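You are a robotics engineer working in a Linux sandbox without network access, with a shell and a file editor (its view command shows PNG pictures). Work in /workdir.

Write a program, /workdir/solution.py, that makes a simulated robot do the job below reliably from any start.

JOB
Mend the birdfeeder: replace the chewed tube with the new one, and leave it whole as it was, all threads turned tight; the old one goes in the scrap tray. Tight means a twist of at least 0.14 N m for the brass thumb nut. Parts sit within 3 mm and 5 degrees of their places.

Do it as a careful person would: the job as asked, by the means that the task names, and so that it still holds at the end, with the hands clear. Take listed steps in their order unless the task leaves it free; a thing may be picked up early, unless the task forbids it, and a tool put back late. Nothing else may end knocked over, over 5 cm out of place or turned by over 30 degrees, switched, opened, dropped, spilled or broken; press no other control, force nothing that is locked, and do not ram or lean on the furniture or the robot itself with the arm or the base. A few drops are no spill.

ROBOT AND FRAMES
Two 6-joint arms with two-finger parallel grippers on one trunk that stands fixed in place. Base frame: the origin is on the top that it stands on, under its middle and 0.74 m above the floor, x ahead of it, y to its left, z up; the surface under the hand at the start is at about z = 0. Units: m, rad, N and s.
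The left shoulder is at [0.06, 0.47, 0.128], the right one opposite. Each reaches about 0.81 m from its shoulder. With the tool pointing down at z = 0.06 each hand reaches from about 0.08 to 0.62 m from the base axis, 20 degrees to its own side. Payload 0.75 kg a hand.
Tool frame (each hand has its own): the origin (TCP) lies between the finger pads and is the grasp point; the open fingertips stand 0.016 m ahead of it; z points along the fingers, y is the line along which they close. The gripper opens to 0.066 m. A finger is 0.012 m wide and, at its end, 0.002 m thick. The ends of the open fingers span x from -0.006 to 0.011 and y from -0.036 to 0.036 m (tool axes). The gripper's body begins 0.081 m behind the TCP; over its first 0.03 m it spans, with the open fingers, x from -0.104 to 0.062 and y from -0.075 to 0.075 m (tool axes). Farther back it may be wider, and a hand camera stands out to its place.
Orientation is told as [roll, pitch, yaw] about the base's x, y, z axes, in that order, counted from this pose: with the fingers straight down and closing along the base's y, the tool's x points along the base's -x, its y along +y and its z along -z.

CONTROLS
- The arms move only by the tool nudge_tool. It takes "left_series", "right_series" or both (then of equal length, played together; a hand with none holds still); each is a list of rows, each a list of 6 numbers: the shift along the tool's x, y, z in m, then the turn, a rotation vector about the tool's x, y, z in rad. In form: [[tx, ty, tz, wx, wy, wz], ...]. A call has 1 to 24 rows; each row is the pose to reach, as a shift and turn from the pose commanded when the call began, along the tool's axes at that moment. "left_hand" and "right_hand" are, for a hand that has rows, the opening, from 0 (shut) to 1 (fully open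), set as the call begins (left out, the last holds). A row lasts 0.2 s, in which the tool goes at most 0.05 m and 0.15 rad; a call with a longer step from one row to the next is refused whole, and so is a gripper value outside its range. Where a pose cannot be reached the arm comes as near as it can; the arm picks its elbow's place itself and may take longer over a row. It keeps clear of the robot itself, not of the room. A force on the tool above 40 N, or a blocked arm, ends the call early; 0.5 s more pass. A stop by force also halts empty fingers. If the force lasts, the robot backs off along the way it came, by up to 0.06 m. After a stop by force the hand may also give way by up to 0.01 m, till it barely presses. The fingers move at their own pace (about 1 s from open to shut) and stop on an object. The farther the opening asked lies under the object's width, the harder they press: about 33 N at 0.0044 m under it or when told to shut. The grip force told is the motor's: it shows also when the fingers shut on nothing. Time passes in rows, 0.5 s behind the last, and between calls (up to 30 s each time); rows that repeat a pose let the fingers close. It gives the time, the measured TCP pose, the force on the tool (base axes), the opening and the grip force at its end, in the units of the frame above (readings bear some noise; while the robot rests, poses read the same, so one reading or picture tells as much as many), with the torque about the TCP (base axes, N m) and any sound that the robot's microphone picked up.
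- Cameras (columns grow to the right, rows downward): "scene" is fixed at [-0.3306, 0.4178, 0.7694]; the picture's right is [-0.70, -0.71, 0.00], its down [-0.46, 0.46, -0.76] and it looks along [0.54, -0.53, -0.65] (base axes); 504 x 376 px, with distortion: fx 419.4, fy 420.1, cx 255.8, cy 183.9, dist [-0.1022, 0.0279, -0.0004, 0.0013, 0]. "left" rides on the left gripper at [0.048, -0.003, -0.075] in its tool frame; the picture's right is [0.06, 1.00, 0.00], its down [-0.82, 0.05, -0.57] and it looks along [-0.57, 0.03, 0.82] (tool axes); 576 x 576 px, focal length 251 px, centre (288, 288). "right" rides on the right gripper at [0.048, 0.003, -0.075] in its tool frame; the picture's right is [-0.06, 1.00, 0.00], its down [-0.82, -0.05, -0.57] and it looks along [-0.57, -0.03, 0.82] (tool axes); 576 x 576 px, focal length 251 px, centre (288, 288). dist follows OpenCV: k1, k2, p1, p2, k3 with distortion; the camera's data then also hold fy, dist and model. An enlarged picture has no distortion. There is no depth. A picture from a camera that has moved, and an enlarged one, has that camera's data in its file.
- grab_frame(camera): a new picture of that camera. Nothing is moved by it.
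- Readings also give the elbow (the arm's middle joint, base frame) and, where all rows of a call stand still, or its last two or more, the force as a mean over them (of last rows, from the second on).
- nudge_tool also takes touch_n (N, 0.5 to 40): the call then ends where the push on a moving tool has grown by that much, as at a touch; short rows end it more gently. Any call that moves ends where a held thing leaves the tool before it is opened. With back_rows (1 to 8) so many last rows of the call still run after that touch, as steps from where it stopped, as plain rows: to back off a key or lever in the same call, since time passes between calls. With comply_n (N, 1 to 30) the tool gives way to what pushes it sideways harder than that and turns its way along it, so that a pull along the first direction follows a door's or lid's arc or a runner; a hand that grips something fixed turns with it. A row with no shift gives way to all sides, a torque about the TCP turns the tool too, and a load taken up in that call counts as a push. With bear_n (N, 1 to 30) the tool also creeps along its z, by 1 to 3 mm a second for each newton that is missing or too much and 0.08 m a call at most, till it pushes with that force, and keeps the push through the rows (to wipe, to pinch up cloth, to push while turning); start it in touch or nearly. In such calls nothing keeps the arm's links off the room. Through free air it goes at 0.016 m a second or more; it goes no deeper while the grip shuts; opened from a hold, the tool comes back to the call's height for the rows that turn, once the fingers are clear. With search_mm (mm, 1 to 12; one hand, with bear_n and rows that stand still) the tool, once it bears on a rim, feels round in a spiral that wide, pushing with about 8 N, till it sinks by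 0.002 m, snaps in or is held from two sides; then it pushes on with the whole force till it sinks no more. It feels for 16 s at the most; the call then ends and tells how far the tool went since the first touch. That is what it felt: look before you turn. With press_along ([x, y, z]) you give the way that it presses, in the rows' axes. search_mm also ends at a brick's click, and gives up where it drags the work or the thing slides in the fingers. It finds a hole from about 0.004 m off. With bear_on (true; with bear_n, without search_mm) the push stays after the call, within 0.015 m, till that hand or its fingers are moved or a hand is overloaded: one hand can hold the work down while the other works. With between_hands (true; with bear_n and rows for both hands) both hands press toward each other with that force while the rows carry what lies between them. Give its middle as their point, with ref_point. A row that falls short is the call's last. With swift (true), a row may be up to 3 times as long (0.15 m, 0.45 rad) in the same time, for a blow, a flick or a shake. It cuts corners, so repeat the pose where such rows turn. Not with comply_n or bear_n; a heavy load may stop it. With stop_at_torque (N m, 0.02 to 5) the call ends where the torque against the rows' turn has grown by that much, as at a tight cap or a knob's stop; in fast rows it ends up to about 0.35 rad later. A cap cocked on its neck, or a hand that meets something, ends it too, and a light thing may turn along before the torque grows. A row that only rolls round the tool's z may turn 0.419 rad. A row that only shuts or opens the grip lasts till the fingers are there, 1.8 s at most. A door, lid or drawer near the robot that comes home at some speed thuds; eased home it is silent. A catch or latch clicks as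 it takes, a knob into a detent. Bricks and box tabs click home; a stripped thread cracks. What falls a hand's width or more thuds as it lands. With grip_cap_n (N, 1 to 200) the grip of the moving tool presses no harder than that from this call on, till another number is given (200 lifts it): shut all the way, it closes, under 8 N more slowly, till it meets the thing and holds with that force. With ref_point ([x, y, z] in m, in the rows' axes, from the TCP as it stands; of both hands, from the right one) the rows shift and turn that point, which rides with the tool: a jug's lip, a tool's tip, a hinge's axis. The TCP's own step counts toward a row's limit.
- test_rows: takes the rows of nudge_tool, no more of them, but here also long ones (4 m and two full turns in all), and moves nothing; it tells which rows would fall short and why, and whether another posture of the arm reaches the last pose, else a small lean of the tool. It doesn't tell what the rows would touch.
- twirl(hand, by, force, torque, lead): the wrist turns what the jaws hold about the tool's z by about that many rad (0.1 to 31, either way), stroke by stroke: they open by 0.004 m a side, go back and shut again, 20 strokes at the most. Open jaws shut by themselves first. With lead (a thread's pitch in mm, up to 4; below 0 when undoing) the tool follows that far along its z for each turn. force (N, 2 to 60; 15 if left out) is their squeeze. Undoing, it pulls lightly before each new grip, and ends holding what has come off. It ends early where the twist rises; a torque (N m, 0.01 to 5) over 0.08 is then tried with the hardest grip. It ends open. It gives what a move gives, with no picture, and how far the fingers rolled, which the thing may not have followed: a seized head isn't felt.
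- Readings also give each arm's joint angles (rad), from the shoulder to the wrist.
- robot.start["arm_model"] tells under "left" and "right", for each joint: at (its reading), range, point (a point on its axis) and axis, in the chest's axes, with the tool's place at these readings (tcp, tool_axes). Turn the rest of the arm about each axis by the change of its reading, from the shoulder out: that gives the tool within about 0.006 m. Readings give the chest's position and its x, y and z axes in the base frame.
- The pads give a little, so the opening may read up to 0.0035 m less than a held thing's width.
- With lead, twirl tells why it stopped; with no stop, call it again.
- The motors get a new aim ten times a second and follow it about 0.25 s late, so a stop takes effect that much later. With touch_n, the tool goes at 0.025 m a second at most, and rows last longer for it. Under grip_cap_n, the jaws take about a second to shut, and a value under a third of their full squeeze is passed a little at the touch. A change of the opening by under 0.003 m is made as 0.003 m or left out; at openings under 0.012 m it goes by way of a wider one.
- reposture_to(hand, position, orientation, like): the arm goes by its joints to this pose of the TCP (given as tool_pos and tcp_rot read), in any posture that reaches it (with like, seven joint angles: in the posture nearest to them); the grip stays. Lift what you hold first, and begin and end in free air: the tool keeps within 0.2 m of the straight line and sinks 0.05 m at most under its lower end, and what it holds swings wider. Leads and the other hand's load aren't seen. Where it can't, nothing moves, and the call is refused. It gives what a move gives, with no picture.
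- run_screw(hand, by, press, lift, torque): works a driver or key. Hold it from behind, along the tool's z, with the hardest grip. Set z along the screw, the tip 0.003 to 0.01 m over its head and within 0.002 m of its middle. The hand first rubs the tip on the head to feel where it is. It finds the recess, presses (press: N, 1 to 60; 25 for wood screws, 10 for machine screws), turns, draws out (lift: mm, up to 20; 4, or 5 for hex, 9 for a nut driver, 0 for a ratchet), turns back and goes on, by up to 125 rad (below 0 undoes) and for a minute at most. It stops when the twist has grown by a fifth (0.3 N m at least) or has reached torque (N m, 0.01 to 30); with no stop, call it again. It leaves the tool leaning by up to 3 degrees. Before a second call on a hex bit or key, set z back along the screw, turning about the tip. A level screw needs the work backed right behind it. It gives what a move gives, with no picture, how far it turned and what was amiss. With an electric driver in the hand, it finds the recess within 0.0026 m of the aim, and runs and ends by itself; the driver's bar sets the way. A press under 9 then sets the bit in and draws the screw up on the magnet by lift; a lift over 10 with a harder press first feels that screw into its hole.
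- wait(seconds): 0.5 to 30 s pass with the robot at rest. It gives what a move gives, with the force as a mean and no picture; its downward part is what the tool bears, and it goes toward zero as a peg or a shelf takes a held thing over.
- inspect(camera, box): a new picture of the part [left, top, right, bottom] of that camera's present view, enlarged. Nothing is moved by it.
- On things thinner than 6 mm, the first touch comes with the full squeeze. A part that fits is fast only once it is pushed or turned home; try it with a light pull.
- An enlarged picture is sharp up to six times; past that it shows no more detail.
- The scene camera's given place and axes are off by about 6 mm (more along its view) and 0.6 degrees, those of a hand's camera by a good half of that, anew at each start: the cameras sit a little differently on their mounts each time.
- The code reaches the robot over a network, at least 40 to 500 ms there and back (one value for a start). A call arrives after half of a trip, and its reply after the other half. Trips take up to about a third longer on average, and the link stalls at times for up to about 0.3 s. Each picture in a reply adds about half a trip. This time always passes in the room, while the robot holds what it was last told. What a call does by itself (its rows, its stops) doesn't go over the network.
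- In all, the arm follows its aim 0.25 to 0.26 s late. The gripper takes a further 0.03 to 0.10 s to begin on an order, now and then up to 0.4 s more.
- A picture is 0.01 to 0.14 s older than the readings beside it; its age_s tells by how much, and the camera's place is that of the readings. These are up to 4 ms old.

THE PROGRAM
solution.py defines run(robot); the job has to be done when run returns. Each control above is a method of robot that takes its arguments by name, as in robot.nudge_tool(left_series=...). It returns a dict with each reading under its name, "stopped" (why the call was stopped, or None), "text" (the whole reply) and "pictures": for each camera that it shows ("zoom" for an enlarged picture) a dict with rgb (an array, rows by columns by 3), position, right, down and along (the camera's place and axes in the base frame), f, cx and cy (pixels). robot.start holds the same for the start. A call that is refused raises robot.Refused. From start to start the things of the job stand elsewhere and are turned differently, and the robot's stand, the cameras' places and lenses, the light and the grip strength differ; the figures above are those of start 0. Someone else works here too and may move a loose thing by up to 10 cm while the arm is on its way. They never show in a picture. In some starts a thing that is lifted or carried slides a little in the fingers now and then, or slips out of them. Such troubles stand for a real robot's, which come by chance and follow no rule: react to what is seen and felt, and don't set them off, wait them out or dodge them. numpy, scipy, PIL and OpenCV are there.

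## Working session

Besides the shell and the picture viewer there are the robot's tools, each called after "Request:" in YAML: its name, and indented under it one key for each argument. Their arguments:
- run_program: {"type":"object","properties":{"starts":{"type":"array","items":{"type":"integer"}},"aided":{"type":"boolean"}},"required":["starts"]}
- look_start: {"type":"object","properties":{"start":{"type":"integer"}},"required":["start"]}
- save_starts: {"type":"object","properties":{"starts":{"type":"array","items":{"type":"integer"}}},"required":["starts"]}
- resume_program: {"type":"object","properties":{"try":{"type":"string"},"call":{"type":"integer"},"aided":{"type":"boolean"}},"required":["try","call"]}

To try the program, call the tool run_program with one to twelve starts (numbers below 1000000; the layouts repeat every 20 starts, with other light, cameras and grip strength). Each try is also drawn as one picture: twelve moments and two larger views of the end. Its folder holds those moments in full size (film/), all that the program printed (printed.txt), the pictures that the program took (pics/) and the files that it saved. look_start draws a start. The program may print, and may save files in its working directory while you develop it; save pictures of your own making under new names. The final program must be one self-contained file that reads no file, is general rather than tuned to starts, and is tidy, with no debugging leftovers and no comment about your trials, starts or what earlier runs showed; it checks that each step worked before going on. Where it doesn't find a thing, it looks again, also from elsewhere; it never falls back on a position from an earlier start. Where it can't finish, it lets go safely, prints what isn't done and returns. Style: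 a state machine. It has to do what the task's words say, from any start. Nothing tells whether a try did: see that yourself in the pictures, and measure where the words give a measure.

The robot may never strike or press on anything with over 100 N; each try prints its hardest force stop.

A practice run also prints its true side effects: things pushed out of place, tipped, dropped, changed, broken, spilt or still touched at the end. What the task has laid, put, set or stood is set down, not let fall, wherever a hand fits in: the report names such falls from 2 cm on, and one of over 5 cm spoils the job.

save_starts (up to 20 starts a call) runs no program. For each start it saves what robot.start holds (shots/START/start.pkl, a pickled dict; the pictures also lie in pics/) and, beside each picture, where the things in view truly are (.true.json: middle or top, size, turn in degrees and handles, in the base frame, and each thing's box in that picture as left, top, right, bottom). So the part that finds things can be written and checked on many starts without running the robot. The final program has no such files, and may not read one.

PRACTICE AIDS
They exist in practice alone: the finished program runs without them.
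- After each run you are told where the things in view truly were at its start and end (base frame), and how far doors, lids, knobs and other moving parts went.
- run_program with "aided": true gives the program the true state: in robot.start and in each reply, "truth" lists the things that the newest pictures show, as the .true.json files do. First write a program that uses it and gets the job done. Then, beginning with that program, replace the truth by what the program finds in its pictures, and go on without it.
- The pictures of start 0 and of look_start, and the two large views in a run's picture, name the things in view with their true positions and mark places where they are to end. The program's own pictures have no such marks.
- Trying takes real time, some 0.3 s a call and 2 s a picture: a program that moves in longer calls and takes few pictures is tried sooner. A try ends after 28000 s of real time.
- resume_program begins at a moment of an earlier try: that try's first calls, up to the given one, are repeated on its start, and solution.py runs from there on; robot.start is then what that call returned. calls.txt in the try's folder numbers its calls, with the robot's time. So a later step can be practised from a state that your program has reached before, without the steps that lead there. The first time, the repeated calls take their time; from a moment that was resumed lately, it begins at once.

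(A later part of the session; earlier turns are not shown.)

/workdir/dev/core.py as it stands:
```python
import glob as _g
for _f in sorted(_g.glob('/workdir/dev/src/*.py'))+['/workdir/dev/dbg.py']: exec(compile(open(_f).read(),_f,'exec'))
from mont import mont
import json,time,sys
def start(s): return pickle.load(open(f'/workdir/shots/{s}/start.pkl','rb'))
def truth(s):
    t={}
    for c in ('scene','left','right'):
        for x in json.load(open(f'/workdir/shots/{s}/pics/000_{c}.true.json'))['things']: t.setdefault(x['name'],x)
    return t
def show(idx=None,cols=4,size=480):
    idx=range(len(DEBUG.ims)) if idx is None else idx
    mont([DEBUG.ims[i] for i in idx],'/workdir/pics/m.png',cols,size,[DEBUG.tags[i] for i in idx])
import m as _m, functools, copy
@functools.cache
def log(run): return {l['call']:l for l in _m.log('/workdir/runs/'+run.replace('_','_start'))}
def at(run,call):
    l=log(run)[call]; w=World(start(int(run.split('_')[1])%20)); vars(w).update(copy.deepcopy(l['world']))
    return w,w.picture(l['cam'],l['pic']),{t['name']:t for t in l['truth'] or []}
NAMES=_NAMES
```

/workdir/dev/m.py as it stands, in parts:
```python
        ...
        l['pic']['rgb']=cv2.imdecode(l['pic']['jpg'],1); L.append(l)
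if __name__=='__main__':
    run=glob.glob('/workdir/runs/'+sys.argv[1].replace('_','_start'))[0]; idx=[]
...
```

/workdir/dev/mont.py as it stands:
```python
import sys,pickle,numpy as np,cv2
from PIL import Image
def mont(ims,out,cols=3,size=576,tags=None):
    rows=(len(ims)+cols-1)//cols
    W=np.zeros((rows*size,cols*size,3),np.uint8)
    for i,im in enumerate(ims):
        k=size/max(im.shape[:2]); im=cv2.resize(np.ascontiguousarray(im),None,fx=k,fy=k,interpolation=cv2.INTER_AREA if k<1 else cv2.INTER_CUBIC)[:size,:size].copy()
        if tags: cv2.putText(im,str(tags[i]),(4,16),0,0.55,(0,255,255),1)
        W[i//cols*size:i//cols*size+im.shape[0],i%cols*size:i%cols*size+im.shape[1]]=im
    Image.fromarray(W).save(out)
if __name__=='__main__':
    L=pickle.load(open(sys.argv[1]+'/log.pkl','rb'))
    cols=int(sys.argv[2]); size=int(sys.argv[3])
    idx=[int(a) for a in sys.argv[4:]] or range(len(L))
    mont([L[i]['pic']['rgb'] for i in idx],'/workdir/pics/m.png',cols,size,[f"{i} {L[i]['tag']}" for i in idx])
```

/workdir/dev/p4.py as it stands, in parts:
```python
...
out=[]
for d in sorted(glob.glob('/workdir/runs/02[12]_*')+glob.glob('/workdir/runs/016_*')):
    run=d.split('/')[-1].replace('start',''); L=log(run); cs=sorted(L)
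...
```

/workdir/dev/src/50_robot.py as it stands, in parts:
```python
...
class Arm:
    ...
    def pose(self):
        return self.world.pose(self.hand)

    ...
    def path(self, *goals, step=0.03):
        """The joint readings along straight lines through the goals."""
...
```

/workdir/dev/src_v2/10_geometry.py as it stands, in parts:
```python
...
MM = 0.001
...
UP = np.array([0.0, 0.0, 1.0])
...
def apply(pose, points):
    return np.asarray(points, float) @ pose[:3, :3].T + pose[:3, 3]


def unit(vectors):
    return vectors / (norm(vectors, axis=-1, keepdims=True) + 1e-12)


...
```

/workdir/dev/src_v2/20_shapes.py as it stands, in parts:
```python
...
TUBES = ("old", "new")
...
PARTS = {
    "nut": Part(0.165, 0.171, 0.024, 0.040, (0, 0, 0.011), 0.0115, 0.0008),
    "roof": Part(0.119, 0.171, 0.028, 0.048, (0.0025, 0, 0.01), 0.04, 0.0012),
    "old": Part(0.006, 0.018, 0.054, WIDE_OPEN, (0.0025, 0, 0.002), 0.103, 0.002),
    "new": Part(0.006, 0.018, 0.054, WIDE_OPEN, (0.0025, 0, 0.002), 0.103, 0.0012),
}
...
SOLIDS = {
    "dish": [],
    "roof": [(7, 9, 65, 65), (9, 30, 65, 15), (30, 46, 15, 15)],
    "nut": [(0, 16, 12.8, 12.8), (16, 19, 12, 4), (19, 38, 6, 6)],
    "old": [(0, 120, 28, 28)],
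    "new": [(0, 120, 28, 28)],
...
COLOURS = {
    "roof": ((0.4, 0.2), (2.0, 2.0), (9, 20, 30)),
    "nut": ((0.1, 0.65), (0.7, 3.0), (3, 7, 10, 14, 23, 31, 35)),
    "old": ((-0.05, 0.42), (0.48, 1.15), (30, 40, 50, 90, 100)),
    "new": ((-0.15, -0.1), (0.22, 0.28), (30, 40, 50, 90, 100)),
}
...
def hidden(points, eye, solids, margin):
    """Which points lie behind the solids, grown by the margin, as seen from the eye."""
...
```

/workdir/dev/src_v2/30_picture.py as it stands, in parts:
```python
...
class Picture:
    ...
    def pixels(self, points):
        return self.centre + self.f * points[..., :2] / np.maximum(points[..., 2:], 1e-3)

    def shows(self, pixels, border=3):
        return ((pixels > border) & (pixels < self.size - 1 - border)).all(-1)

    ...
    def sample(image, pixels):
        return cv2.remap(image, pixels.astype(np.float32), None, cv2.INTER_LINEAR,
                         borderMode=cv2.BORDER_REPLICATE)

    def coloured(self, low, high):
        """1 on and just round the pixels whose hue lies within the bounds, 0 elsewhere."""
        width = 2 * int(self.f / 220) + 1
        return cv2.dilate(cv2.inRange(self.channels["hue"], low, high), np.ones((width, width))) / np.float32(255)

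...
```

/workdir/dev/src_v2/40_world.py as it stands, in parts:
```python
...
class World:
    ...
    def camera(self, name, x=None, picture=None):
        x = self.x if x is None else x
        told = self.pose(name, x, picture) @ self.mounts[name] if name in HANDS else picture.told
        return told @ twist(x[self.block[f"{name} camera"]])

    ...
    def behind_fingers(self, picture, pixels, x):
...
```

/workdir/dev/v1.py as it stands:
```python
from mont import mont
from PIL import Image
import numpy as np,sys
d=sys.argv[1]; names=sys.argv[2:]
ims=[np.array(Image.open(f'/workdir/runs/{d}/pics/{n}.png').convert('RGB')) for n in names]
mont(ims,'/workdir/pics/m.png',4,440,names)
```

View /workdir/pics/m.png

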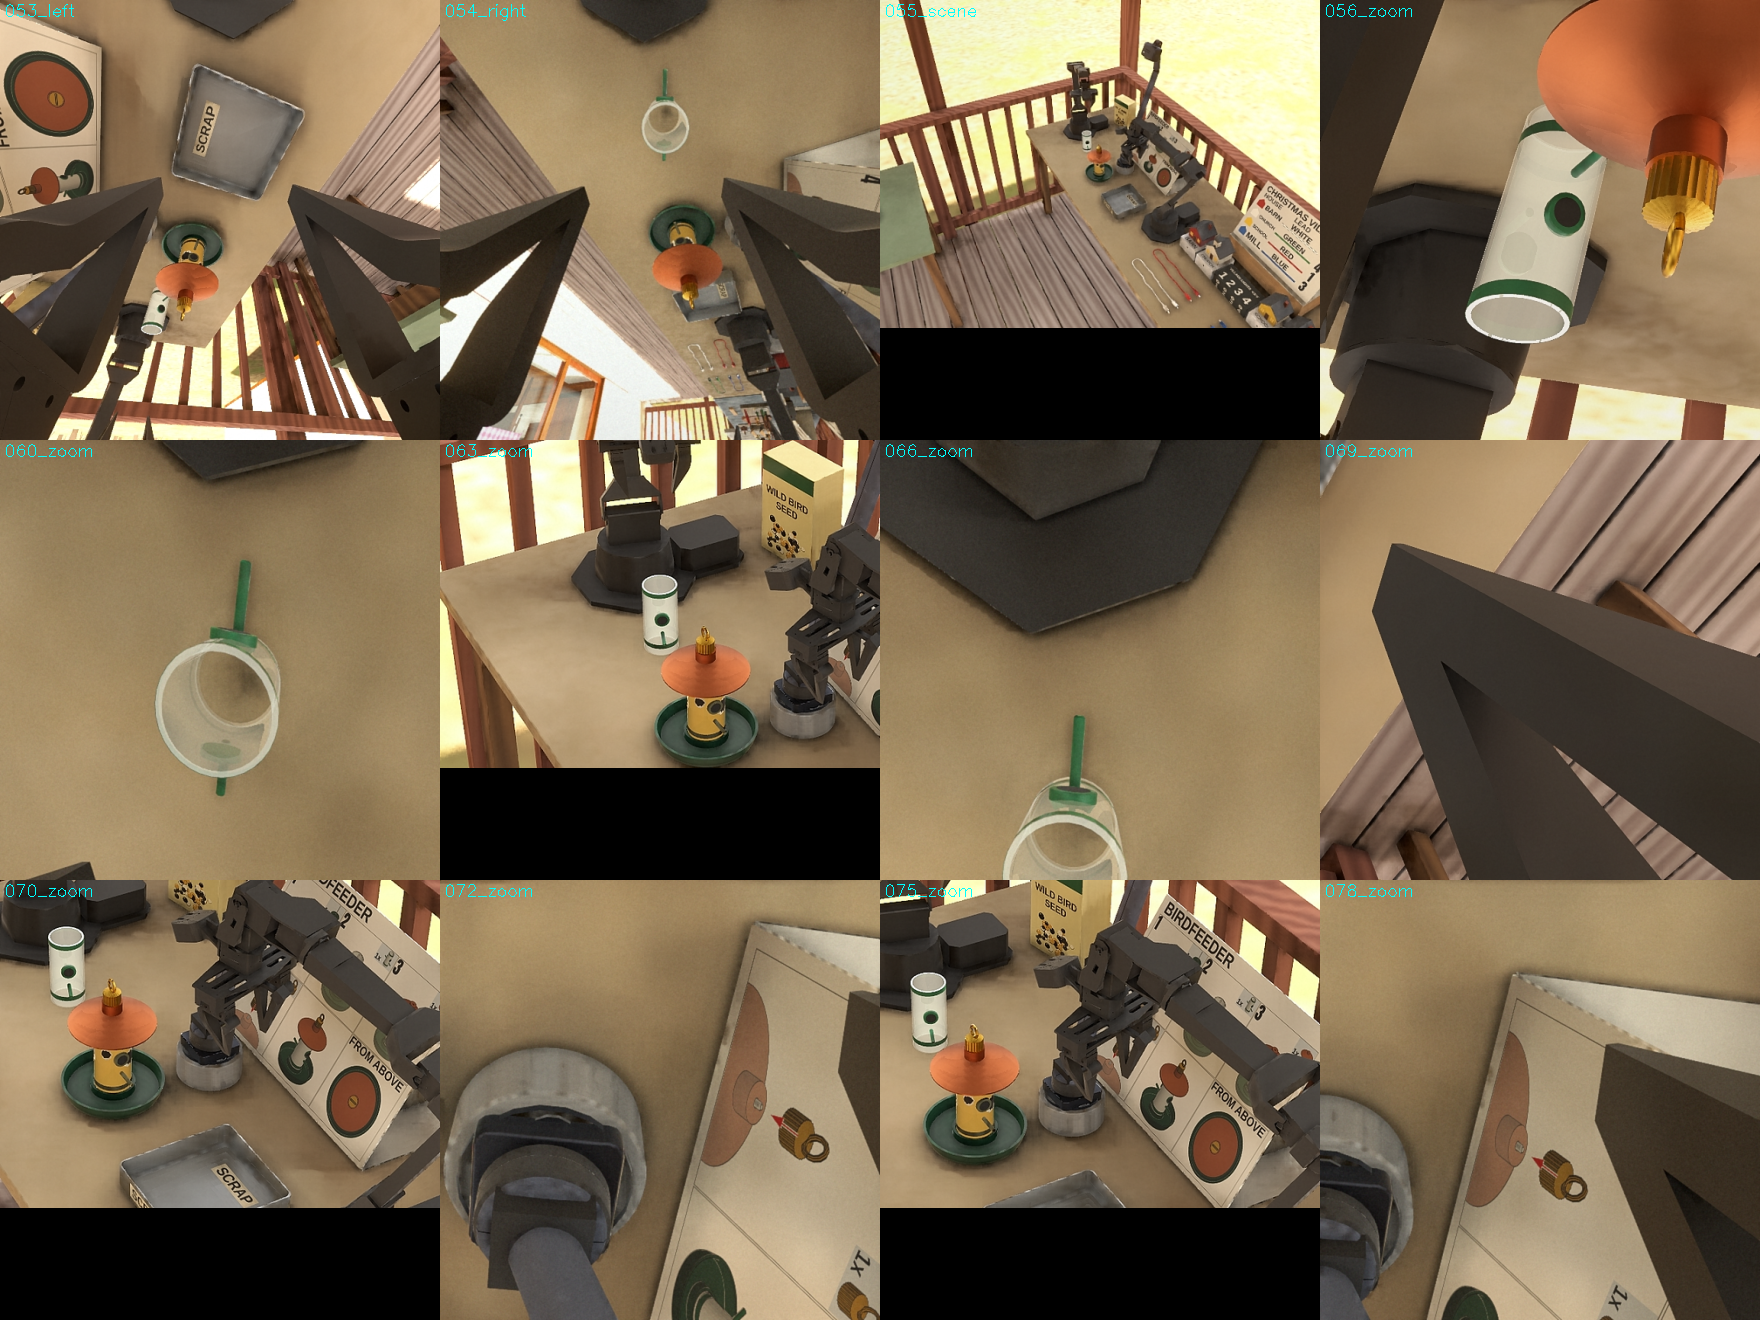

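```bash
cd /workdir/dev; cat > v2.py <<'E'
from PIL import Image
import numpy as np
def hue(n,pts,d='026_start3444'):
    im=np.array(Image.open(f'/workdir/runs/{d}/pics/{n}.png').convert('RGB')).astype(float); k=im.shape[1]/440
    for x,y in pts:
        x,y=int(x*k),int(y*k); c=im[y-2:y+3,x-2:x+3].mean((0,1)); l=np.log(c+6); print(n,x,y,c.round(),round(l[0]-l[1],2),round(l[1]-l[2],2))
hue('060_zoom',[(225,250),(220,265),(215,285),(190,290),(100,100)])
hue('066_zoom',[(185,400),(185,420),(180,435)])
hue('056_zoom',[(200,220),(190,270)])
E
python3 v2.py; ls /workdir/runs/026_start3141/pics | grep png | sed -n 25,75p | tr '\n' ' '; cat /workdir/runs/026_start3141/printed.txt; cat src/59_job.py | sed -n 1,175p
```

```text
060_zoom 294 327 [132. 112.  78.] 0.16 0.35
060_zoom 288 346 [145. 123.  88.] 0.15 0.32
060_zoom 281 373 [161. 150. 121.] 0.07 0.2
060_zoom 248 379 [173. 160. 129.] 0.07 0.21
060_zoom 130 130 [151. 128.  90.] 0.16 0.33
066_zoom 242 523 [138. 116.  82.] 0.16 0.33
066_zoom 242 549 [152. 131.  92.] 0.15 0.33
066_zoom 235 569 [172. 161. 133.] 0.06 0.19
056_zoom 261 288 [205. 199. 173.] 0.03 0.14
056_zoom 248 353 [200. 194. 168.] 0.03 0.14
034_zoom.png 037_zoom.png 038_zoom.png 039_zoom.png 043_zoom.png 046_zoom.png 048_zoom.png 052_left.png 053_right.png 054_scene.png 055_zoom.png 058_zoom.png 061_zoom.png 064_zoom.png 067_zoom.png 069_zoom.png 072_zoom.png 075_zoom.png 078_zoom.png 080_zoom.png 083_zoom.png 085_zoom.png 088_zoom.png 090_zoom.png 095_left.png 096_right.png 097_scene.png 098_zoom.png 100_zoom.png 103_zoom.png 105_zoom.png 108_zoom.png 110_zoom.png 112_zoom.png 114_zoom.png 115_zoom.png 118_zoom.png 122_left.png 123_right.png 124_scene.png 125_zoom.png 127_zoom.png 129_zoom.png 132_zoom.png 134_zoom.png 137_zoom.png 139_zoom.png 141_zoom.png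 144_zoom.png 147_left.png 148_right.png CALIBRATE: the new tube cannot be found
CALIBRATE: the new tube cannot be found
The thumb nut took a twist of 0.25 N m.
The feeder is mended.


# ---------------------------------------------------------------- the job

State = enum.Enum("State", "SURVEY CALIBRATE CHOOSE REACH GRASP UNSCREW LIFT CARRY LOWER SEAT RELEASE SCREW_ON "
                           "TIGHTEN INSPECT RECOVER SEARCH GIVE_UP WITHDRAW END")

THREAD_LENGTH = 0.004
MOST_TROUBLES = 14
MOST_ERRANDS = 30


class Job:
    """The state machine. Each state is a method that checks its own work and gives the next state.

    The work is a series of errands, in each of which one arm brings one part to the table, the tray or the dish.
    The arm on the tray's side, the scrapper, takes the chewed tube. The other one, the fitter, does the rest.
    """

    def __init__(self, robot):
        self.rig = Rig(robot)
        self.world, self.scout = self.rig.world, Scout(self.rig)
        self.overviews, self.planner, self.fitter, self.scrapper = [], None, None, None
        self.arm = self.thing = self.target = self.attitude = self.hold = self.goal = None
        self.placed, self.skipped, self.laid_down = set(), set(), set()
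        self.tight, self.perch_yaw, self.lost, self.troubles, self.errands = False, None, None, 0, 0

    def run(self, state=State.SURVEY):
        while state is not State.END:
            DEBUG.state(self, state)
            try:
                state = getattr(self, state.name.lower())()
            except Exception as trouble:
                print(f"{state.name}: {trouble}")
                DEBUG.trouble(trouble)
                state = self.after_trouble(state, trouble)
        undone = [f"the {NAMES[thing]} is not in its place" for thing in PLACES if thing not in self.placed]
        undone += ["the thumb nut is not tight"] * (not self.tight)
        print("Not done: " + "; ".join(undone) if undone else "The feeder is mended.")

    def after_trouble(self, state, trouble):
        """Take note of what went wrong, so that it is not tried the same way again and again."""
        weight = trouble.weight if isinstance(trouble, Trouble) else 1
        self.troubles += weight
        if isinstance(trouble, Missing):
            self.lost = trouble.thing
        elif state is State.LOWER:
            self.planner.mishaps += [self.hand_goal(0)] * weight
        elif state in (State.REACH, State.GRASP) and self.hold is not None:
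            self.planner.mishaps += [self.world.pose(self.thing) @ self.hold] * weight
        if state in (State.GIVE_UP, State.WITHDRAW):
            return State(state.value + 1)
        if self.troubles > MOST_TROUBLES:
            return State.GIVE_UP
        return State.SURVEY if state in (State.SURVEY, State.CALIBRATE) else State.RECOVER

    # -- where things are

    def feeder(self):
        return ["dish"] + self.world.held_by("dish")

    def seat_error(self, thing):
        """How far a part is off the rod's axis, and how far above its seat."""
        place = (inv(self.world.pose("dish")) @ self.world.pose(thing))[:3, 3]
        return norm(place[:2]), place[2] - PARTS[thing].seat

    def scrapped(self):
        """Whether both ends of the chewed tube are within the tray's walls."""
        ends = apply(inv(self.world.pose("tray")) @ self.world.pose("old"), np.outer((0, SIZES["old"][1]), UP))
        return abs(ends[:, :2]).max() < 0.085

    def hinders(self, thing, due):
        """Whether a loose part rests on another, or lies where the due one would meet it or shut it in."""
        near = self.seat_error(thing)[0] < (0.07 if (thing, due) == ("nut", "new") else 0.16)
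        return self.world.holder[thing] is None and (near or self.world.pose(thing)[2, 3] > 0.05)

    def watch(self):
        """Look at the errand's part, at the feeder with both hands. Either may have shifted since the last look."""
        world, thing = self.world, self.thing
        at_feeder = self.seat_error(thing)[0] < 0.03
        others = [other for other in self.feeder() if other != thing and at_feeder]
        hands = [self.arm.hand, self.idle.hand][:1 + at_feeder]
        if world.holder[thing] in HANDS or lean(world.pose(thing)) > 4 * DEG:
            shift = spread(1, 1, 1.5, thing in TUBES)
        elif world.holder[thing] == "dish":
            shift = spread(0.2, 0.4, 0.2, 2 * (thing in TUBES))
        else:
            shift = spread(2, 0, 0, 2 * (thing in TUBES))
        for slack in (1, 4):
            world.loosen("dish", slack * spread(2 * at_feeder, 0))
            world.loosen(thing, slack * shift)
            seen = {name for hand in hands for name in self.scout.look(hand, [thing] + others)}
            if thing in seen and (len(seen) > 1 or not at_feeder):
                return
            world.doubt(0.1)
        raise Missing("dish" if thing in seen or (at_feeder and not seen) else thing)

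    # -- what to do next

    def open_errands(self):
        """What may be done next, the most pressing first: (part, where to)."""
        world, order = self.world, list(PLACES)
        due = next((thing for thing in order if thing not in self.placed | self.skipped), None)
        if due is None:
            return [("nut", "dish")] * (not self.tight)
        later = order[order.index(due) + 1:]
        above = [thing for thing in later if world.holder[thing] == "dish"]
        if above and "dish" in (world.holder[due], PLACES[due]):
            return [(above[-1], None)]
        if due == "old":
            return [("old", "tray")]
        rescues = [(thing, None) for thing in later if self.hinders(thing, due)]
        return rescues + [(due, None if lying(world.pose(due)) else "dish")]

    def do_without(self, thing):
        """The mending can go on without a chewed tube that is off the feeder, but without nothing else."""
        if thing != "old" or self.world.holder["old"] == "dish":
            return State.GIVE_UP
        self.skipped.add("old")
        return State.CHOOSE

    def end_attitudes(self):
        """The ways to put the errand's part down, each with the effort that it leaves for later.

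        The nut rights itself from a small lean. What is hard to stand up is first laid down in a better place.
        """
        thing, pose = self.thing, self.world.pose(self.thing)
        if not lying(pose):
            return [(np.eye(4), 0)]
        laid = [(tipped(thing, 90 * DEG) @ upright((0, 0), yaw=rolled_by(pose)), 20)]
        if thing == "old":
            return laid
        return ([(np.eye(4), 0)] + [(tipped(thing, 15 * DEG), 6)] * (thing == "nut")
                + laid * (thing not in self.laid_down))

    def goals(self, attitude):
        """The poses at which the errand's part may end."""
        yaws = np.arange(0, 360, 15) * DEG
        if self.target is None:
            place = self.planner.parking(self.arm, self.thing)
            if lying(attitude):
                yaws = [self.arm.facing(place) + (1 - self.arm.side) * np.pi / 2]
        else:
            height = PARTS[self.thing].seat if self.target == "dish" else 0.004
            place = apply(self.world.pose(self.target), UP * height)
            if self.thing == "new":
                yaws = [self.perch_yaw, self.perch_yaw + np.pi]
        return [upright(place, place[2], yaw) @ attitude for yaw in yaws]

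    def plan(self, arm):
        """Find the easiest way for that arm to run the errand. Tells whether there is one."""
        self.arm, self.attitude, self.hold, least = arm, np.eye(4), None, np.inf
        if self.thing == "nut" and self.world.holder["nut"] == "dish":
            return True
        for attitude, later in self.end_attitudes():
            effort, hold = self.planner.grasp(arm, self.thing, self.goals(attitude))
            if effort + later < least:
                self.attitude, self.hold, least = attitude, hold, effort + later
        return self.hold is not None

    def hand_goal(self, height):
        """The hand's pose that holds the part so far above its goal."""
        grasp = inv(self.world.pose(self.thing)) @ self.arm.pose
        return raised(self.world.pose(self.target) @ self.goal @ grasp, height)

    # -- moves that the states share

    @property
    def idle(self):
        return self.fitter if self.arm is self.scrapper else self.scrapper

    def stand_by(self, arm, distance=0.22, height=0.19, tilt=0.5):
        """Bring a hand to where it sees the feeder from its own side."""
        dish = self.world.pose("dish")[:3, 3]
        place = dish + distance * unit((arm.chain.shoulder - dish) * (1, 1, 0)) + UP * height
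```

```bash
cd /workdir/dev; python3 v1.py 026_start3141 052_left 053_right 054_scene 055_zoom 058_zoom 061_zoom 064_zoom 067_zoom 069_zoom 098_zoom 100_zoom 105_zoom; sed -n 175,300p src/59_job.py
```

```text
        place = dish + distance * unit((arm.chain.shoulder - dish) * (1, 1, 0)) + UP * height
        arm.visit(arm.over(place, tilt=tilt), CRUISE)

    def mid_roll(self):
        """The fitter's roll over the feeder about which half turns keep the hand off the trunk."""
        dish = self.world.pose("dish")[:3, 3]
        return np.clip(wrapped(self.fitter.facing(dish) - heading(dish)), -1.1, 1.1)

    def close_fingers(self):
        width = self.arm.grip(0)
        if abs(width - PARTS[self.thing].width) > (0.0022 if self.thing == "nut" else 0.004):
            raise Trouble(f"the fingers closed to {width / MM:.1f} mm instead of on the {NAMES[self.thing]}")

    def holding(self):
        """Whether the errand's part was picked up and is still between the fingers."""
        return self.world.holder.get(self.thing) in HANDS and self.arm.grip(0) > 0.002

    def press(self, depth):
        self.arm.move(raised(self.arm.pose, -depth), step=0.004, bear=True)

    def grip_nut(self, way):
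        """Take the nut on the rod afresh, with room in the wrist for half a turn that way."""
        arm, part, roll = self.arm, PARTS["nut"], self.mid_roll() - way * np.pi / 2
        arm.grip(part.opening)
        arm.roll(roll - arm.rolled)
        self.watch()
        arm.settle(arm.over(apply(self.world.pose("nut"), UP * (part.height + part.pinch[2])), roll), 0.0013)
        self.close_fingers()

    def let_go(self, holder):
        """Open the fingers and rise. The part counts as resting on that holder from now on."""
        self.arm.ease()
        self.arm.grip(PARTS[self.thing].opening)
        if self.world.holder[self.thing] != holder:
            pose = self.world.pose(self.thing)
            if not lying(pose):
                pose = upright(pose[:2, 3], pose[2, 3] if holder else 0, heading(pose[:, 0]))
            self.world.put(self.thing, pose, spread(1.5, 1, holder == "dish", 3 * (self.thing in TUBES)), holder)
        self.arm.move(raised(self.arm.pose, 0.05), step=0.012)

    def put_aside(self):
        """Set the held part down on the bare table by feel, however it hangs in the fingers."""
        arm, here = self.arm, self.arm.pose[:3, 3]
        place = self.planner.parking(arm, self.thing) + UP * (SIZES[self.thing][1] + 0.025)
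        arm.travel(frame(place, turn(UP * (arm.facing(place) - arm.facing(here))) @ arm.pose[:3, :3]),
                   aloft(self.thing, arm.pose)[2, 3])
        arm.feel_down()
        self.let_go(None)

    # -- the states

    def survey(self):
        """Find the feeder and the tray, and take the pictures from which the table is mapped."""
        world, scout = self.world, self.scout
        world.forget()
        world.put("dish", np.eye(4), spread(0, 0))
        for thing, deviations in (("old", spread(1, 0.2)), ("roof", spread(0.5, 0.3, 0.1)),
                                  ("nut", spread(0.3, 0.3, 0.1))):
            world.put(thing, frame(UP * PARTS[thing].seat), deviations, "dish")
        scout.go_to(LOOKOUTS[1])
        for hand, arm in self.rig.arms.items():
            world.see(self.rig.picture(hand, arm.pose[:3, 3], 0.05), [hand])
        self.overviews = [self.rig.picture(camera) for camera in CAMERAS]
        scout.find("dish")
        for camera in CAMERAS:
            self.overviews.append(self.rig.picture(camera))
            scout.align(self.overviews[-1], "dish")
        scout.find("tray")
        self.scrapper, self.fitter = sorted(
            self.rig.arms.values(), key=lambda arm: norm(arm.chain.shoulder - world.pose("tray")[:3, 3]))
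        world.doubt(0.25)
        return State.CALIBRATE

    def calibrate(self):
        """See the feeder from several poses of both hands, which tells where the hands truly are."""
        world, scout, seen = self.world, self.scout, []
        for arm in (self.scrapper, self.fitter):
            for view in ((0.12, 0.25, 0.0), (0.22, 0.19, 0.5)):
                self.stand_by(arm, *view)
                seen += scout.look(arm.hand, self.feeder())
        world.find_perches([scout.close_up(hand, "old", world.pose("old")) for hand in HANDS], "old")
        for swing in (1.4, 0, -1.4):
            goal = self.fitter.over(apply(world.pose("dish"), UP * CRUISE), self.mid_roll() - swing)
            self.fitter.travel(goal, CRUISE)
            seen += scout.look(self.fitter.hand, ["roof", "nut", "dish"])
        if seen.count("nut") < 5:
            raise Trouble("the feeder does not show where it should")
        scout.find("new")
        self.planner = Planner(world, Table(world, self.overviews))
        return State.CHOOSE

    def choose(self):
        """Choose the next errand, and the arm and the grasp for it."""
        errands, self.lost = self.open_errands(), None
        self.errands += 1
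        if not errands:
            return State.INSPECT
        if self.errands > MOST_ERRANDS:
            return State.GIVE_UP
        for errand in errands:
            self.thing, self.target = errand
            arms = (self.scrapper, self.fitter) if self.thing == "old" else (self.fitter, self.scrapper)
            if any(self.plan(arm) for arm in arms):
                return State.REACH
        if self.thing == "old" and self.scrapped():
            self.placed.add("old")
            return State.CHOOSE
        print(f"There is no way to carry the {NAMES[self.thing]}.")
        return self.do_without(self.thing)

    def reach(self):
        """Bring the open hand over the part and see that it is still there. The idle hand watches or makes room."""
        world, arm, thing = self.world, self.arm, self.thing
        if world.holder[thing] == "dish":
            self.stand_by(self.idle)
        elif norm((self.idle.pose - world.pose(thing))[:2, 3]) < 0.35:
            self.scout.go_to(LOOKOUTS[1], [self.idle])
        if thing == "nut" and world.holder["nut"] == "dish":
            way = 1 if self.target == "dish" and "nut" in self.placed else -1
            arm.travel(arm.over(apply(world.pose("nut"), UP * 0.06), self.mid_roll() - way * np.pi / 2), CRUISE)
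            return State.SCREW_ON if way > 0 else State.UNSCREW
        arm.travel(raised(world.pose(thing) @ self.hold, 0.09), CRUISE, gap=WIDE_OPEN)
        self.watch()
        arm.move(raised(world.pose(thing) @ self.hold, 0.04), step=0.01, gap=PARTS[thing].opening)
        self.watch()
        return State.GRASP
```

View /workdir/pics/m.png

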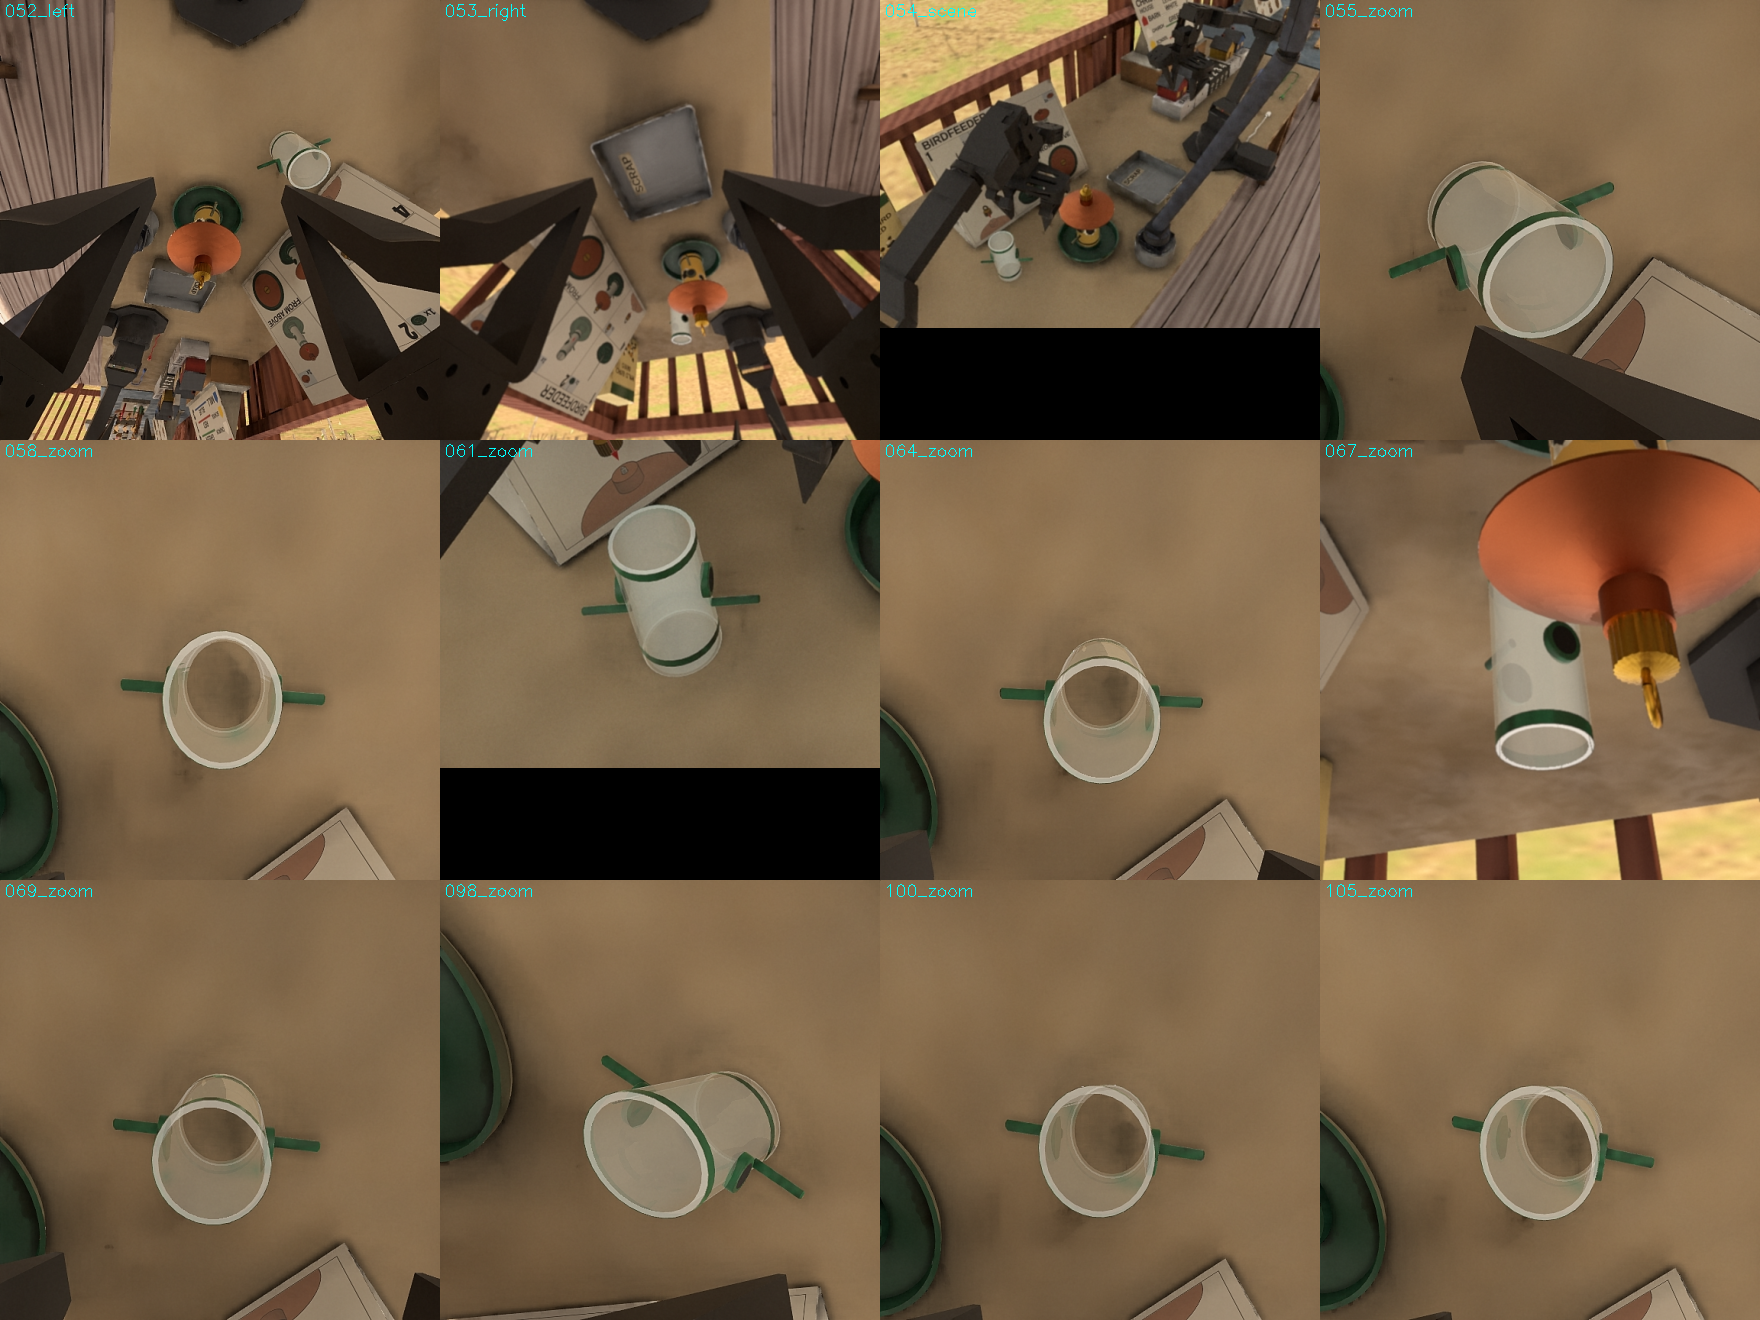

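Request:
save_starts:
  starts: [3444,3141,500,501,502,503,504,505,506,507,508,509,510,511,512,513,514,515,516,517]

```text
shots/3444: start.pkl, pics/000_scene.true.json, pics/000_right.true.json, pics/000_left.true.json
shots/3141: start.pkl, pics/000_scene.true.json, pics/000_right.true.json, pics/000_left.true.json
shots/500: start.pkl, pics/000_scene.true.json, pics/000_right.true.json, pics/000_left.true.json
shots/501: start.pkl, pics/000_scene.true.json, pics/000_right.true.json, pics/000_left.true.json
shots/502: start.pkl, pics/000_scene.true.json, pics/000_right.true.json, pics/000_left.true.json
shots/503: start.pkl, pics/000_scene.true.json, pics/000_right.true.json, pics/000_left.true.json
shots/504: start.pkl, pics/000_scene.true.json, pics/000_right.true.json, pics/000_left.true.json
shots/505: start.pkl, pics/000_scene.true.json, pics/000_right.true.json, pics/000_left.true.json
shots/506: start.pkl, pics/000_scene.true.json, pics/000_right.true.json, pics/000_left.true.json
shots/507: start.pkl, pics/000_scene.true.json, pics/000_right.true.json, pics/000_left.true.json
shots/508: start.pkl, pics/000_scene.true.json, pics/000_right.true.json, pics/000_left.true.json
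shots/509: start.pkl, pics/000_scene.true.json, pics/000_right.true.json, pics/000_left.true.json
shots/510: start.pkl, pics/000_scene.true.json, pics/000_right.true.json, pics/000_left.true.json
shots/511: start.pkl, pics/000_scene.true.json, pics/000_right.true.json, pics/000_left.true.json
shots/512: start.pkl, pics/000_scene.true.json, pics/000_right.true.json, pics/000_left.true.json
shots/513: start.pkl, pics/000_scene.true.json, pics/000_right.true.json, pics/000_left.true.json
shots/514: start.pkl, pics/000_scene.true.json, pics/000_right.true.json, pics/000_left.true.json
shots/515: start.pkl, pics/000_scene.true.json, pics/000_right.true.json, pics/000_left.true.json
shots/516: start.pkl, pics/000_scene.true.json, pics/000_right.true.json, pics/000_left.true.json
shots/517: start.pkl, pics/000_scene.true.json, pics/000_right.true.json, pics/000_left.true.json
```

```bash
cd /workdir/dev; cat col3.py | head -40; ls -d /workdir/runs/*/log.pkl | wc -l; ls -d /workdir/runs/*/log.pkl | sed 's/.*runs.//;s/.log.pkl//;s/_start/_/' | tr '\n' ' '; grep -n "COLOURS\|coloured" src/*
```

```text
from core import *
for s in range(20):
    st=start(s); T=truth(s); w=World(st); o=f'{s:2d}'
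    for cam in ('scene',):
        p=w.picture(cam,st['pictures'][cam]); C=inv(w.camera(cam,picture=p))
        for k,pts in(('new',[(0,0,.04),(0,0,-.025),(0,0,.03)]),('old',[(0,0,-.03),(0,0,-.035),(0,0,-.025)]),('nut',[(0,0,-.012)]),('roof',[(-.03,.03,0)]),('table',[(0,0,0),(.05,0,0),(-.05,0,0)])):
            c=[.15,.13*np.sign(T[NAMES['tray']]['centre'][1]),0] if k=='table' else T.get(NAMES[k],{}).get('centre')
            if c is None: o+=' '*18; continue
            px=p.pixels(apply(C,np.array(c)+pts)); r,g,b=np.median(np.log(p.sample(p.rgb,px[None])[0]+6),0)
            o+=f' | {k} {r-g:5.2f} {g-b:5.2f}'
    print(o)
101
003_0 004_0 004_1 006_0 006_2 008_0 008_2 009_0 009_3 011_0 012_0 012_1 012_10 012_19 012_2 012_3 012_4 012_5 012_6 012_7 012_8 012_9 013_0 014_1 014_10 014_11 014_19 014_2 014_3 014_4 014_5 014_6 014_7 014_8 014_9 016_12 016_13 016_14 016_15 016_16 016_17 016_18 016_23 016_31 016_39 016_43 016_59 017_12 019_0 019_1 019_13 019_19 019_4 019_6 019_9 020_15 020_19 021_15 021_19 022_100 022_101 022_102 022_103 022_104 022_106 022_108 022_110 022_114 022_119 023_200 023_201 023_202 023_203 023_204 023_205 023_206 023_207 023_208 023_209 024_210 024_211 024_212 024_213 024_214 024_215 024_216 024_217 024_218 024_219 024_223 024_229 025_100 025_103 025_106 025_108 025_110 025_121 025_124 025_125 025_127 025_131 src/20_shapes.py:147:COLOURS = {
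src/30_picture.py:46:    def coloured(self, low, high):
src/40_world.py:279:        *bounds, heights = COLOURS.get(thing, ((-9, -9), (9, 9), (0,)))
src/40_world.py:280:        coloured = picture.coloured(*bounds)
src/40_world.py:287:            tint = picture.sample(coloured, picture.pixels(spots + shifts)).mean(1)
```

```bash
cd /workdir/dev; cat m.py | head -20; cat dbg.py | head -70; cat > col4.py <<'E'
from core import *
import glob,os
from multiprocessing import Pool
def one(d):
    run=os.path.basename(d).replace('_start','_'); out=[]
    try: L=log(run)
    except Exception as e: return out
    calls=[c for c in L if 'new' in L[c]['world']['holder']]
    for c in calls[::2][:45]:
        w,p,T=at(run,c); C=inv(w.camera(p.camera,picture=p))
        for th in PARTS:
            V=C@w.pose(th); eye=inv(V)[:3,3]; H=np.outer(COLOURS[th][2],UP)*MM
            away=-unit(eye*(1,1,0)); ang=np.degrees(np.arccos(abs(unit(eye-UP*.06)[2])))
            for kind,S in (('axis',H),('wall',H+away*.024))[:1+(th in TUBES)]:
                seen=apply(V,S); px=p.pixels(seen)
                ok=p.shows(px)&(seen[:,2]>.03)&~w.behind_fingers(p,px,w.x)
                for o in w.holder:
                    if o!=th:
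                        B=inv(C@w.pose(o)); ok&=~hidden(apply(B,seen),B[:3,3],SOLIDS[o],2*MM)
                if not ok.all(): continue
                hue=p.sample(p.channels['hue'],px[None])[0]; tint=p.sample(p.coloured(*COLOURS[th][:2]),px[None]).mean()
                out.append((run,c,p.camera,th,kind,w.holder[th],ang,tint,*np.median(hue,0)))
    log.cache_clear()
    return out
if __name__=='__main__':
    ds=[d for d in sorted(glob.glob('/workdir/runs/02[2-4]_*')+glob.glob('/workdir/runs/016_*')) if os.path.exists(d+'/log.pkl')]
    with Pool(2) as P: R=sum(P.map(one,ds,1),[])
    pickle.dump(R,open('/tmp/col4.pkl','wb')); print(len(R))
E
time OMP_NUM_THREADS=1 python3 col4.py
```

```text
# m.py run cols size [f|p] idx...   (f: fit overlays, p: raw pictures by call number)
import sys,glob,pickle,cv2
from mont import mont
def log(run):
    f=open(run+'/log.pkl','rb'); L=[]
    while True:
        try: l=pickle.load(f)
        except EOFError: return L
        l['pic']['rgb']=cv2.imdecode(l['pic']['jpg'],1); L.append(l)
if __name__=='__main__':
    run=glob.glob('/workdir/runs/'+sys.argv[1].replace('_','_start'))[0]; idx=[]
    for a in sys.argv[5:]: idx+=list(range(int(a.split(':')[0]),int(a.split(':')[-1])+1))
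    if sys.argv[4]=='f':
        fs=sorted(glob.glob(run+'/fit*.jpg')); ims=[cv2.imread(fs[i])[...,::-1] for i in idx or range(len(fs)) if i<len(fs)]; tags=None
    else:
        L=[l for l in log(run) if not idx or l['call'] in idx]; ims=[l['pic']['rgb'] for l in L]; tags=[f"#{l['call']} {l['cam']} {l['tag']}" for l in L]
    mont(ims,'/workdir/pics/m.png',int(sys.argv[2]),int(sys.argv[3]),tags)


import pickle
np.set_printoptions(precision=4, suppress=True, linewidth=220)
_NAMES={'new':'new tube','old':'chewed tube','roof':'feeder roof','nut':'brass thumb nut','dish':'feeder dish','tray':'scrap tray'}
class _Debug:
    def __init__(s): s.ims=[]; s.tags=[]; s.save=False; s.n=0; s.verbose=False; s.tag=''; s.truth={}; s.calls=0; s.lines=[]; s.log=[]; s.t=0
    def note(s,*a):
        s.lines.append(' '.join(str(np.round(x,1)) if isinstance(x,np.ndarray) else f'{x:.3f}' if isinstance(x,float) else str(x) for x in a))
        if s.save: open('notes.txt','a').write(s.lines[-1]+'\n')
        elif s.verbose: print(s.lines[-1])
    def say(s,*a):
        s.note(*a)
        if not s.verbose: print(s.lines[-1])
    def begin(s,robot):
        s.save=True
        for t in robot.start.get('truth') or []: s.truth[t['name']]=t
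    def state(s,job,state):
        s.tag=f'{state.name} {job.thing}'; w=job.world; e=''
        if job.thing in w.holder:
            P=w.pose(job.thing); e=f"est {np.round(apply(P,UP*SIZES[job.thing][1]/2)*1e3,1)} y{heading(P[:,0])/DEG:.0f} t{lean(P)/DEG:.1f} dish {np.round(w.pose('dish')[:2,3]*1e3,1)} {s.true(job.thing)} {s.true('dish')}"
        s.note('==',s.tag,f'>{job.target} c{s.calls} t{s.t:.0f}',e)
        pickle.dump(dict(call=s.calls,state=state.name,world={k:v for k,v in vars(w).items() if k!='chains'},room=job.planner and job.planner.table.room.astype(np.float16),clutter=job.planner and job.planner.clutter.astype(np.float16),
            job={k:(v.hand if isinstance(v,Arm) else v) for k,v in vars(job).items() if k not in('rig','world','scout','planner','overviews')}),open('states.pkl','ab'))
    def trouble(s,e):
        import traceback
        s.note('TROUBLE',e)
        if not isinstance(e,Trouble): print(traceback.format_exc()[-600:]); raise SystemExit
    def true(s,n):
        t=s.truth.get(_NAMES[n])
        return f"{n}:{[round(v*1e3) for v in t['centre']]} y{t.get('yaw')} t{t.get('tilt')}" if t else n+':?'
    def called(s,rig,control,arguments,reply):
        s.calls+=1; s.t=reply.get('time_s',s.t)
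        for t in reply.get('truth') or []: s.truth[t['name']]=t
        if 'camera' in arguments:
            pic=dict(list(reply['pictures'].values())[0]); pic['jpg']=cv2.imencode('.jpg',pic.pop('rgb'),[1,97,cv2.IMWRITE_JPEG_SAMPLING_FACTOR,cv2.IMWRITE_JPEG_SAMPLING_FACTOR_444])[1]
            w=rig.world
            if s.save: pickle.dump(dict(call=s.calls,tag=s.tag,cam=arguments['camera'],pic=pic,truth=reply.get('truth'),world={k:v for k,v in vars(w).items() if k!='chains'}),open('log.pkl','ab'))
            s.note(f'#{s.calls}',control,arguments)
            return
        for h in HANDS:
            if arguments.get('hand')==h or h+'_series' in arguments:
                s.note(f'#{s.calls} t{s.t}',control,h,{k:(len(v) if 'series' in k else round(v,3) if isinstance(v,float) else v) for k,v in arguments.items()},'p',rig.world.pose(h)[:3,3]*1e3,'roll',float(rig.world.joints[h][5]),'F',reply[h+'_force'],'T',reply[h+'_ft_torque'],'gap',f"{reply[h+'_finger_gap']*1e3:.1f}",reply[h+'_gripper_force'],'STOP '+str(reply['stopped']) if reply['stopped'] else '')
        extra=[l for l in reply['text'].split('\n') if not l.startswith(('left_','right_','left joints allow','right joints allow','time_s','chest'))]
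        if extra: s.note('      text:',' | '.join(extra)[:600])
    def sighted(s,thing,found):
        for score,pose,picture in found[:5]: s.note('   sighting',thing,picture.camera,float(score),middle_of(thing,pose)*1e3,f'lean {lean(pose)/DEG:.0f} to {heading(pose[:,2])/DEG:.0f}')
    def matched(s,picture,edges,chosen,found,shares):
        im=np.clip(255*(picture.rgb/255)**.8,0,255).astype(np.uint8).copy()
        px=np.concatenate([e['pixels'] for e in edges])
        for p,f in zip(px,found): cv2.circle(im,(int(round(p[0]*8)),int(round(p[1]*8))),12,(0,255,255) if f else (255,0,255),-1,cv2.LINE_AA,3)
        tag=f"{s.n} #{s.calls} {s.tag} "+' '.join(f'{k}:{v:.2f}' for k,v in shares.items())
        s.note('   match',picture.camera,tag)
        if s.save:
            cv2.putText(im,tag,(4,16),0,.6,(255,255,0)); cv2.imwrite(f'fit{s.n:03d}.jpg',im[...,::-1])
        else: s.ims.append(im); s.tags.append(tag)
        s.n+=1
DEBUG=_Debug()
3680
real	0m22.934s
user	0m42.239s
sys	0m2.270s
```

```bash
cd /workdir/dev; cat > col5.py <<'E'
import pickle,numpy as np,collections
R=pickle.load(open('/tmp/col4.pkl','rb'))
np.set_printoptions(precision=2,suppress=True)
for th in ('new','old','nut','roof'):
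    for kind in ('axis','wall'):
        for lo,hi in((0,12),(12,20),(20,35),(35,55),(55,91)):
            r=[x for x in R if x[3]==th and x[4]==kind and lo<=x[6]<hi and x[5] not in('left','right')]
            if not r: continue
            a=np.array([x[7:] for x in r])
            print(th,kind,lo,hi,len(r),'fail%',round(100*(a[:,0]<.5).mean()),'tint',a[:,0].mean().round(2),'rg',np.percentile(a[:,1],[2,50,98]),'gb',np.percentile(a[:,2],[2,50,98]))
E
python3 col5.py
```

```text
new axis 0 12 25 fail% 16 tint 0.85 rg [0.05 0.12 0.69] gb [0.15 0.23 0.6 ]
new axis 12 20 77 fail% 35 tint 0.64 rg [-0.73  0.04  0.19] gb [0.05 0.25 0.35]
new axis 20 35 57 fail% 14 tint 0.85 rg [-0.06  0.03  0.67] gb [0.   0.11 0.55]
new axis 35 55 73 fail% 3 tint 0.91 rg [-0.3  -0.01  0.05] gb [-0.01  0.08  0.26]
new axis 55 91 112 fail% 1 tint 0.96 rg [-0.18 -0.02  0.06] gb [-0.03  0.06  0.18]
new wall 0 12 23 fail% 4 tint 0.96 rg [-0.05  0.04  0.41] gb [0.02 0.12 0.39]
new wall 12 20 77 fail% 36 tint 0.72 rg [-0.51 -0.    0.09] gb [0.03 0.12 0.33]
new wall 20 35 57 fail% 16 tint 0.83 rg [-0.08  0.02  0.68] gb [0.01 0.11 0.57]
new wall 35 55 64 fail% 2 tint 0.94 rg [-0.19 -0.01  0.08] gb [-0.01  0.08  0.24]
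new wall 55 91 120 fail% 0 tint 0.91 rg [-0.45 -0.02  0.07] gb [-0.03  0.07  0.32]
old axis 0 12 7 fail% 100 tint 0.06 rg [0.04 0.04 0.06] gb [0.04 0.06 0.08]
old axis 12 20 33 fail% 85 tint 0.42 rg [-0.5  -0.21  0.16] gb [0.05 0.31 0.49]
old axis 20 35 99 fail% 26 tint 0.65 rg [-0.24  0.2   0.29] gb [0.26 0.62 0.79]
old axis 35 55 72 fail% 17 tint 0.66 rg [0.05 0.15 0.26] gb [0.16 0.46 0.66]
old axis 55 91 91 fail% 8 tint 0.75 rg [0.05 0.23 0.31] gb [0.11 0.64 0.82]
old wall 0 12 7 fail% 86 tint 0.09 rg [0.04 0.05 0.18] gb [0.05 0.07 0.35]
old wall 12 20 33 fail% 61 tint 0.41 rg [-0.36 -0.17  0.25] gb [0.22 0.35 0.63]
old wall 20 35 99 fail% 66 tint 0.41 rg [-0.31  0.1   0.3 ] gb [0.22 0.33 0.75]
old wall 35 55 72 fail% 4 tint 0.69 rg [0.11 0.21 0.31] gb [0.21 0.65 0.79]
old wall 55 91 91 fail% 44 tint 0.57 rg [0.03 0.14 0.3 ] gb [0.09 0.33 0.82]
nut axis 0 12 2 fail% 0 tint 1.0 rg [0.3  0.32 0.34] gb [1.1 1.1 1.1]
nut axis 12 20 18 fail% 17 tint 0.83 rg [0.08 0.31 0.42] gb [0.17 1.1  1.41]
nut axis 20 35 170 fail% 14 tint 0.86 rg [0.06 0.32 0.41] gb [0.11 1.13 1.37]
nut axis 35 55 356 fail% 5 tint 0.95 rg [0.14 0.36 0.44] gb [0.29 1.15 1.47]
nut axis 55 91 320 fail% 10 tint 0.79 rg [0.11 0.32 0.45] gb [0.13 0.94 1.52]
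roof axis 0 12 5 fail% 20 tint 0.8 rg [0.19 0.58 0.62] gb [0.28 0.46 0.55]
roof axis 12 20 40 fail% 5 tint 0.93 rg [0.15 0.59 0.67] gb [0.27 0.46 0.52]
roof axis 20 35 87 fail% 16 tint 0.83 rg [0.07 0.59 0.86] gb [0.07 0.45 0.64]
roof axis 35 55 50 fail% 26 tint 0.75 rg [0.14 0.62 1.06] gb [0.27 0.48 1.05]
roof axis 55 91 349 fail% 5 tint 0.95 rg [0.08 0.73 0.91] gb [0.1  0.55 0.8 ]
```

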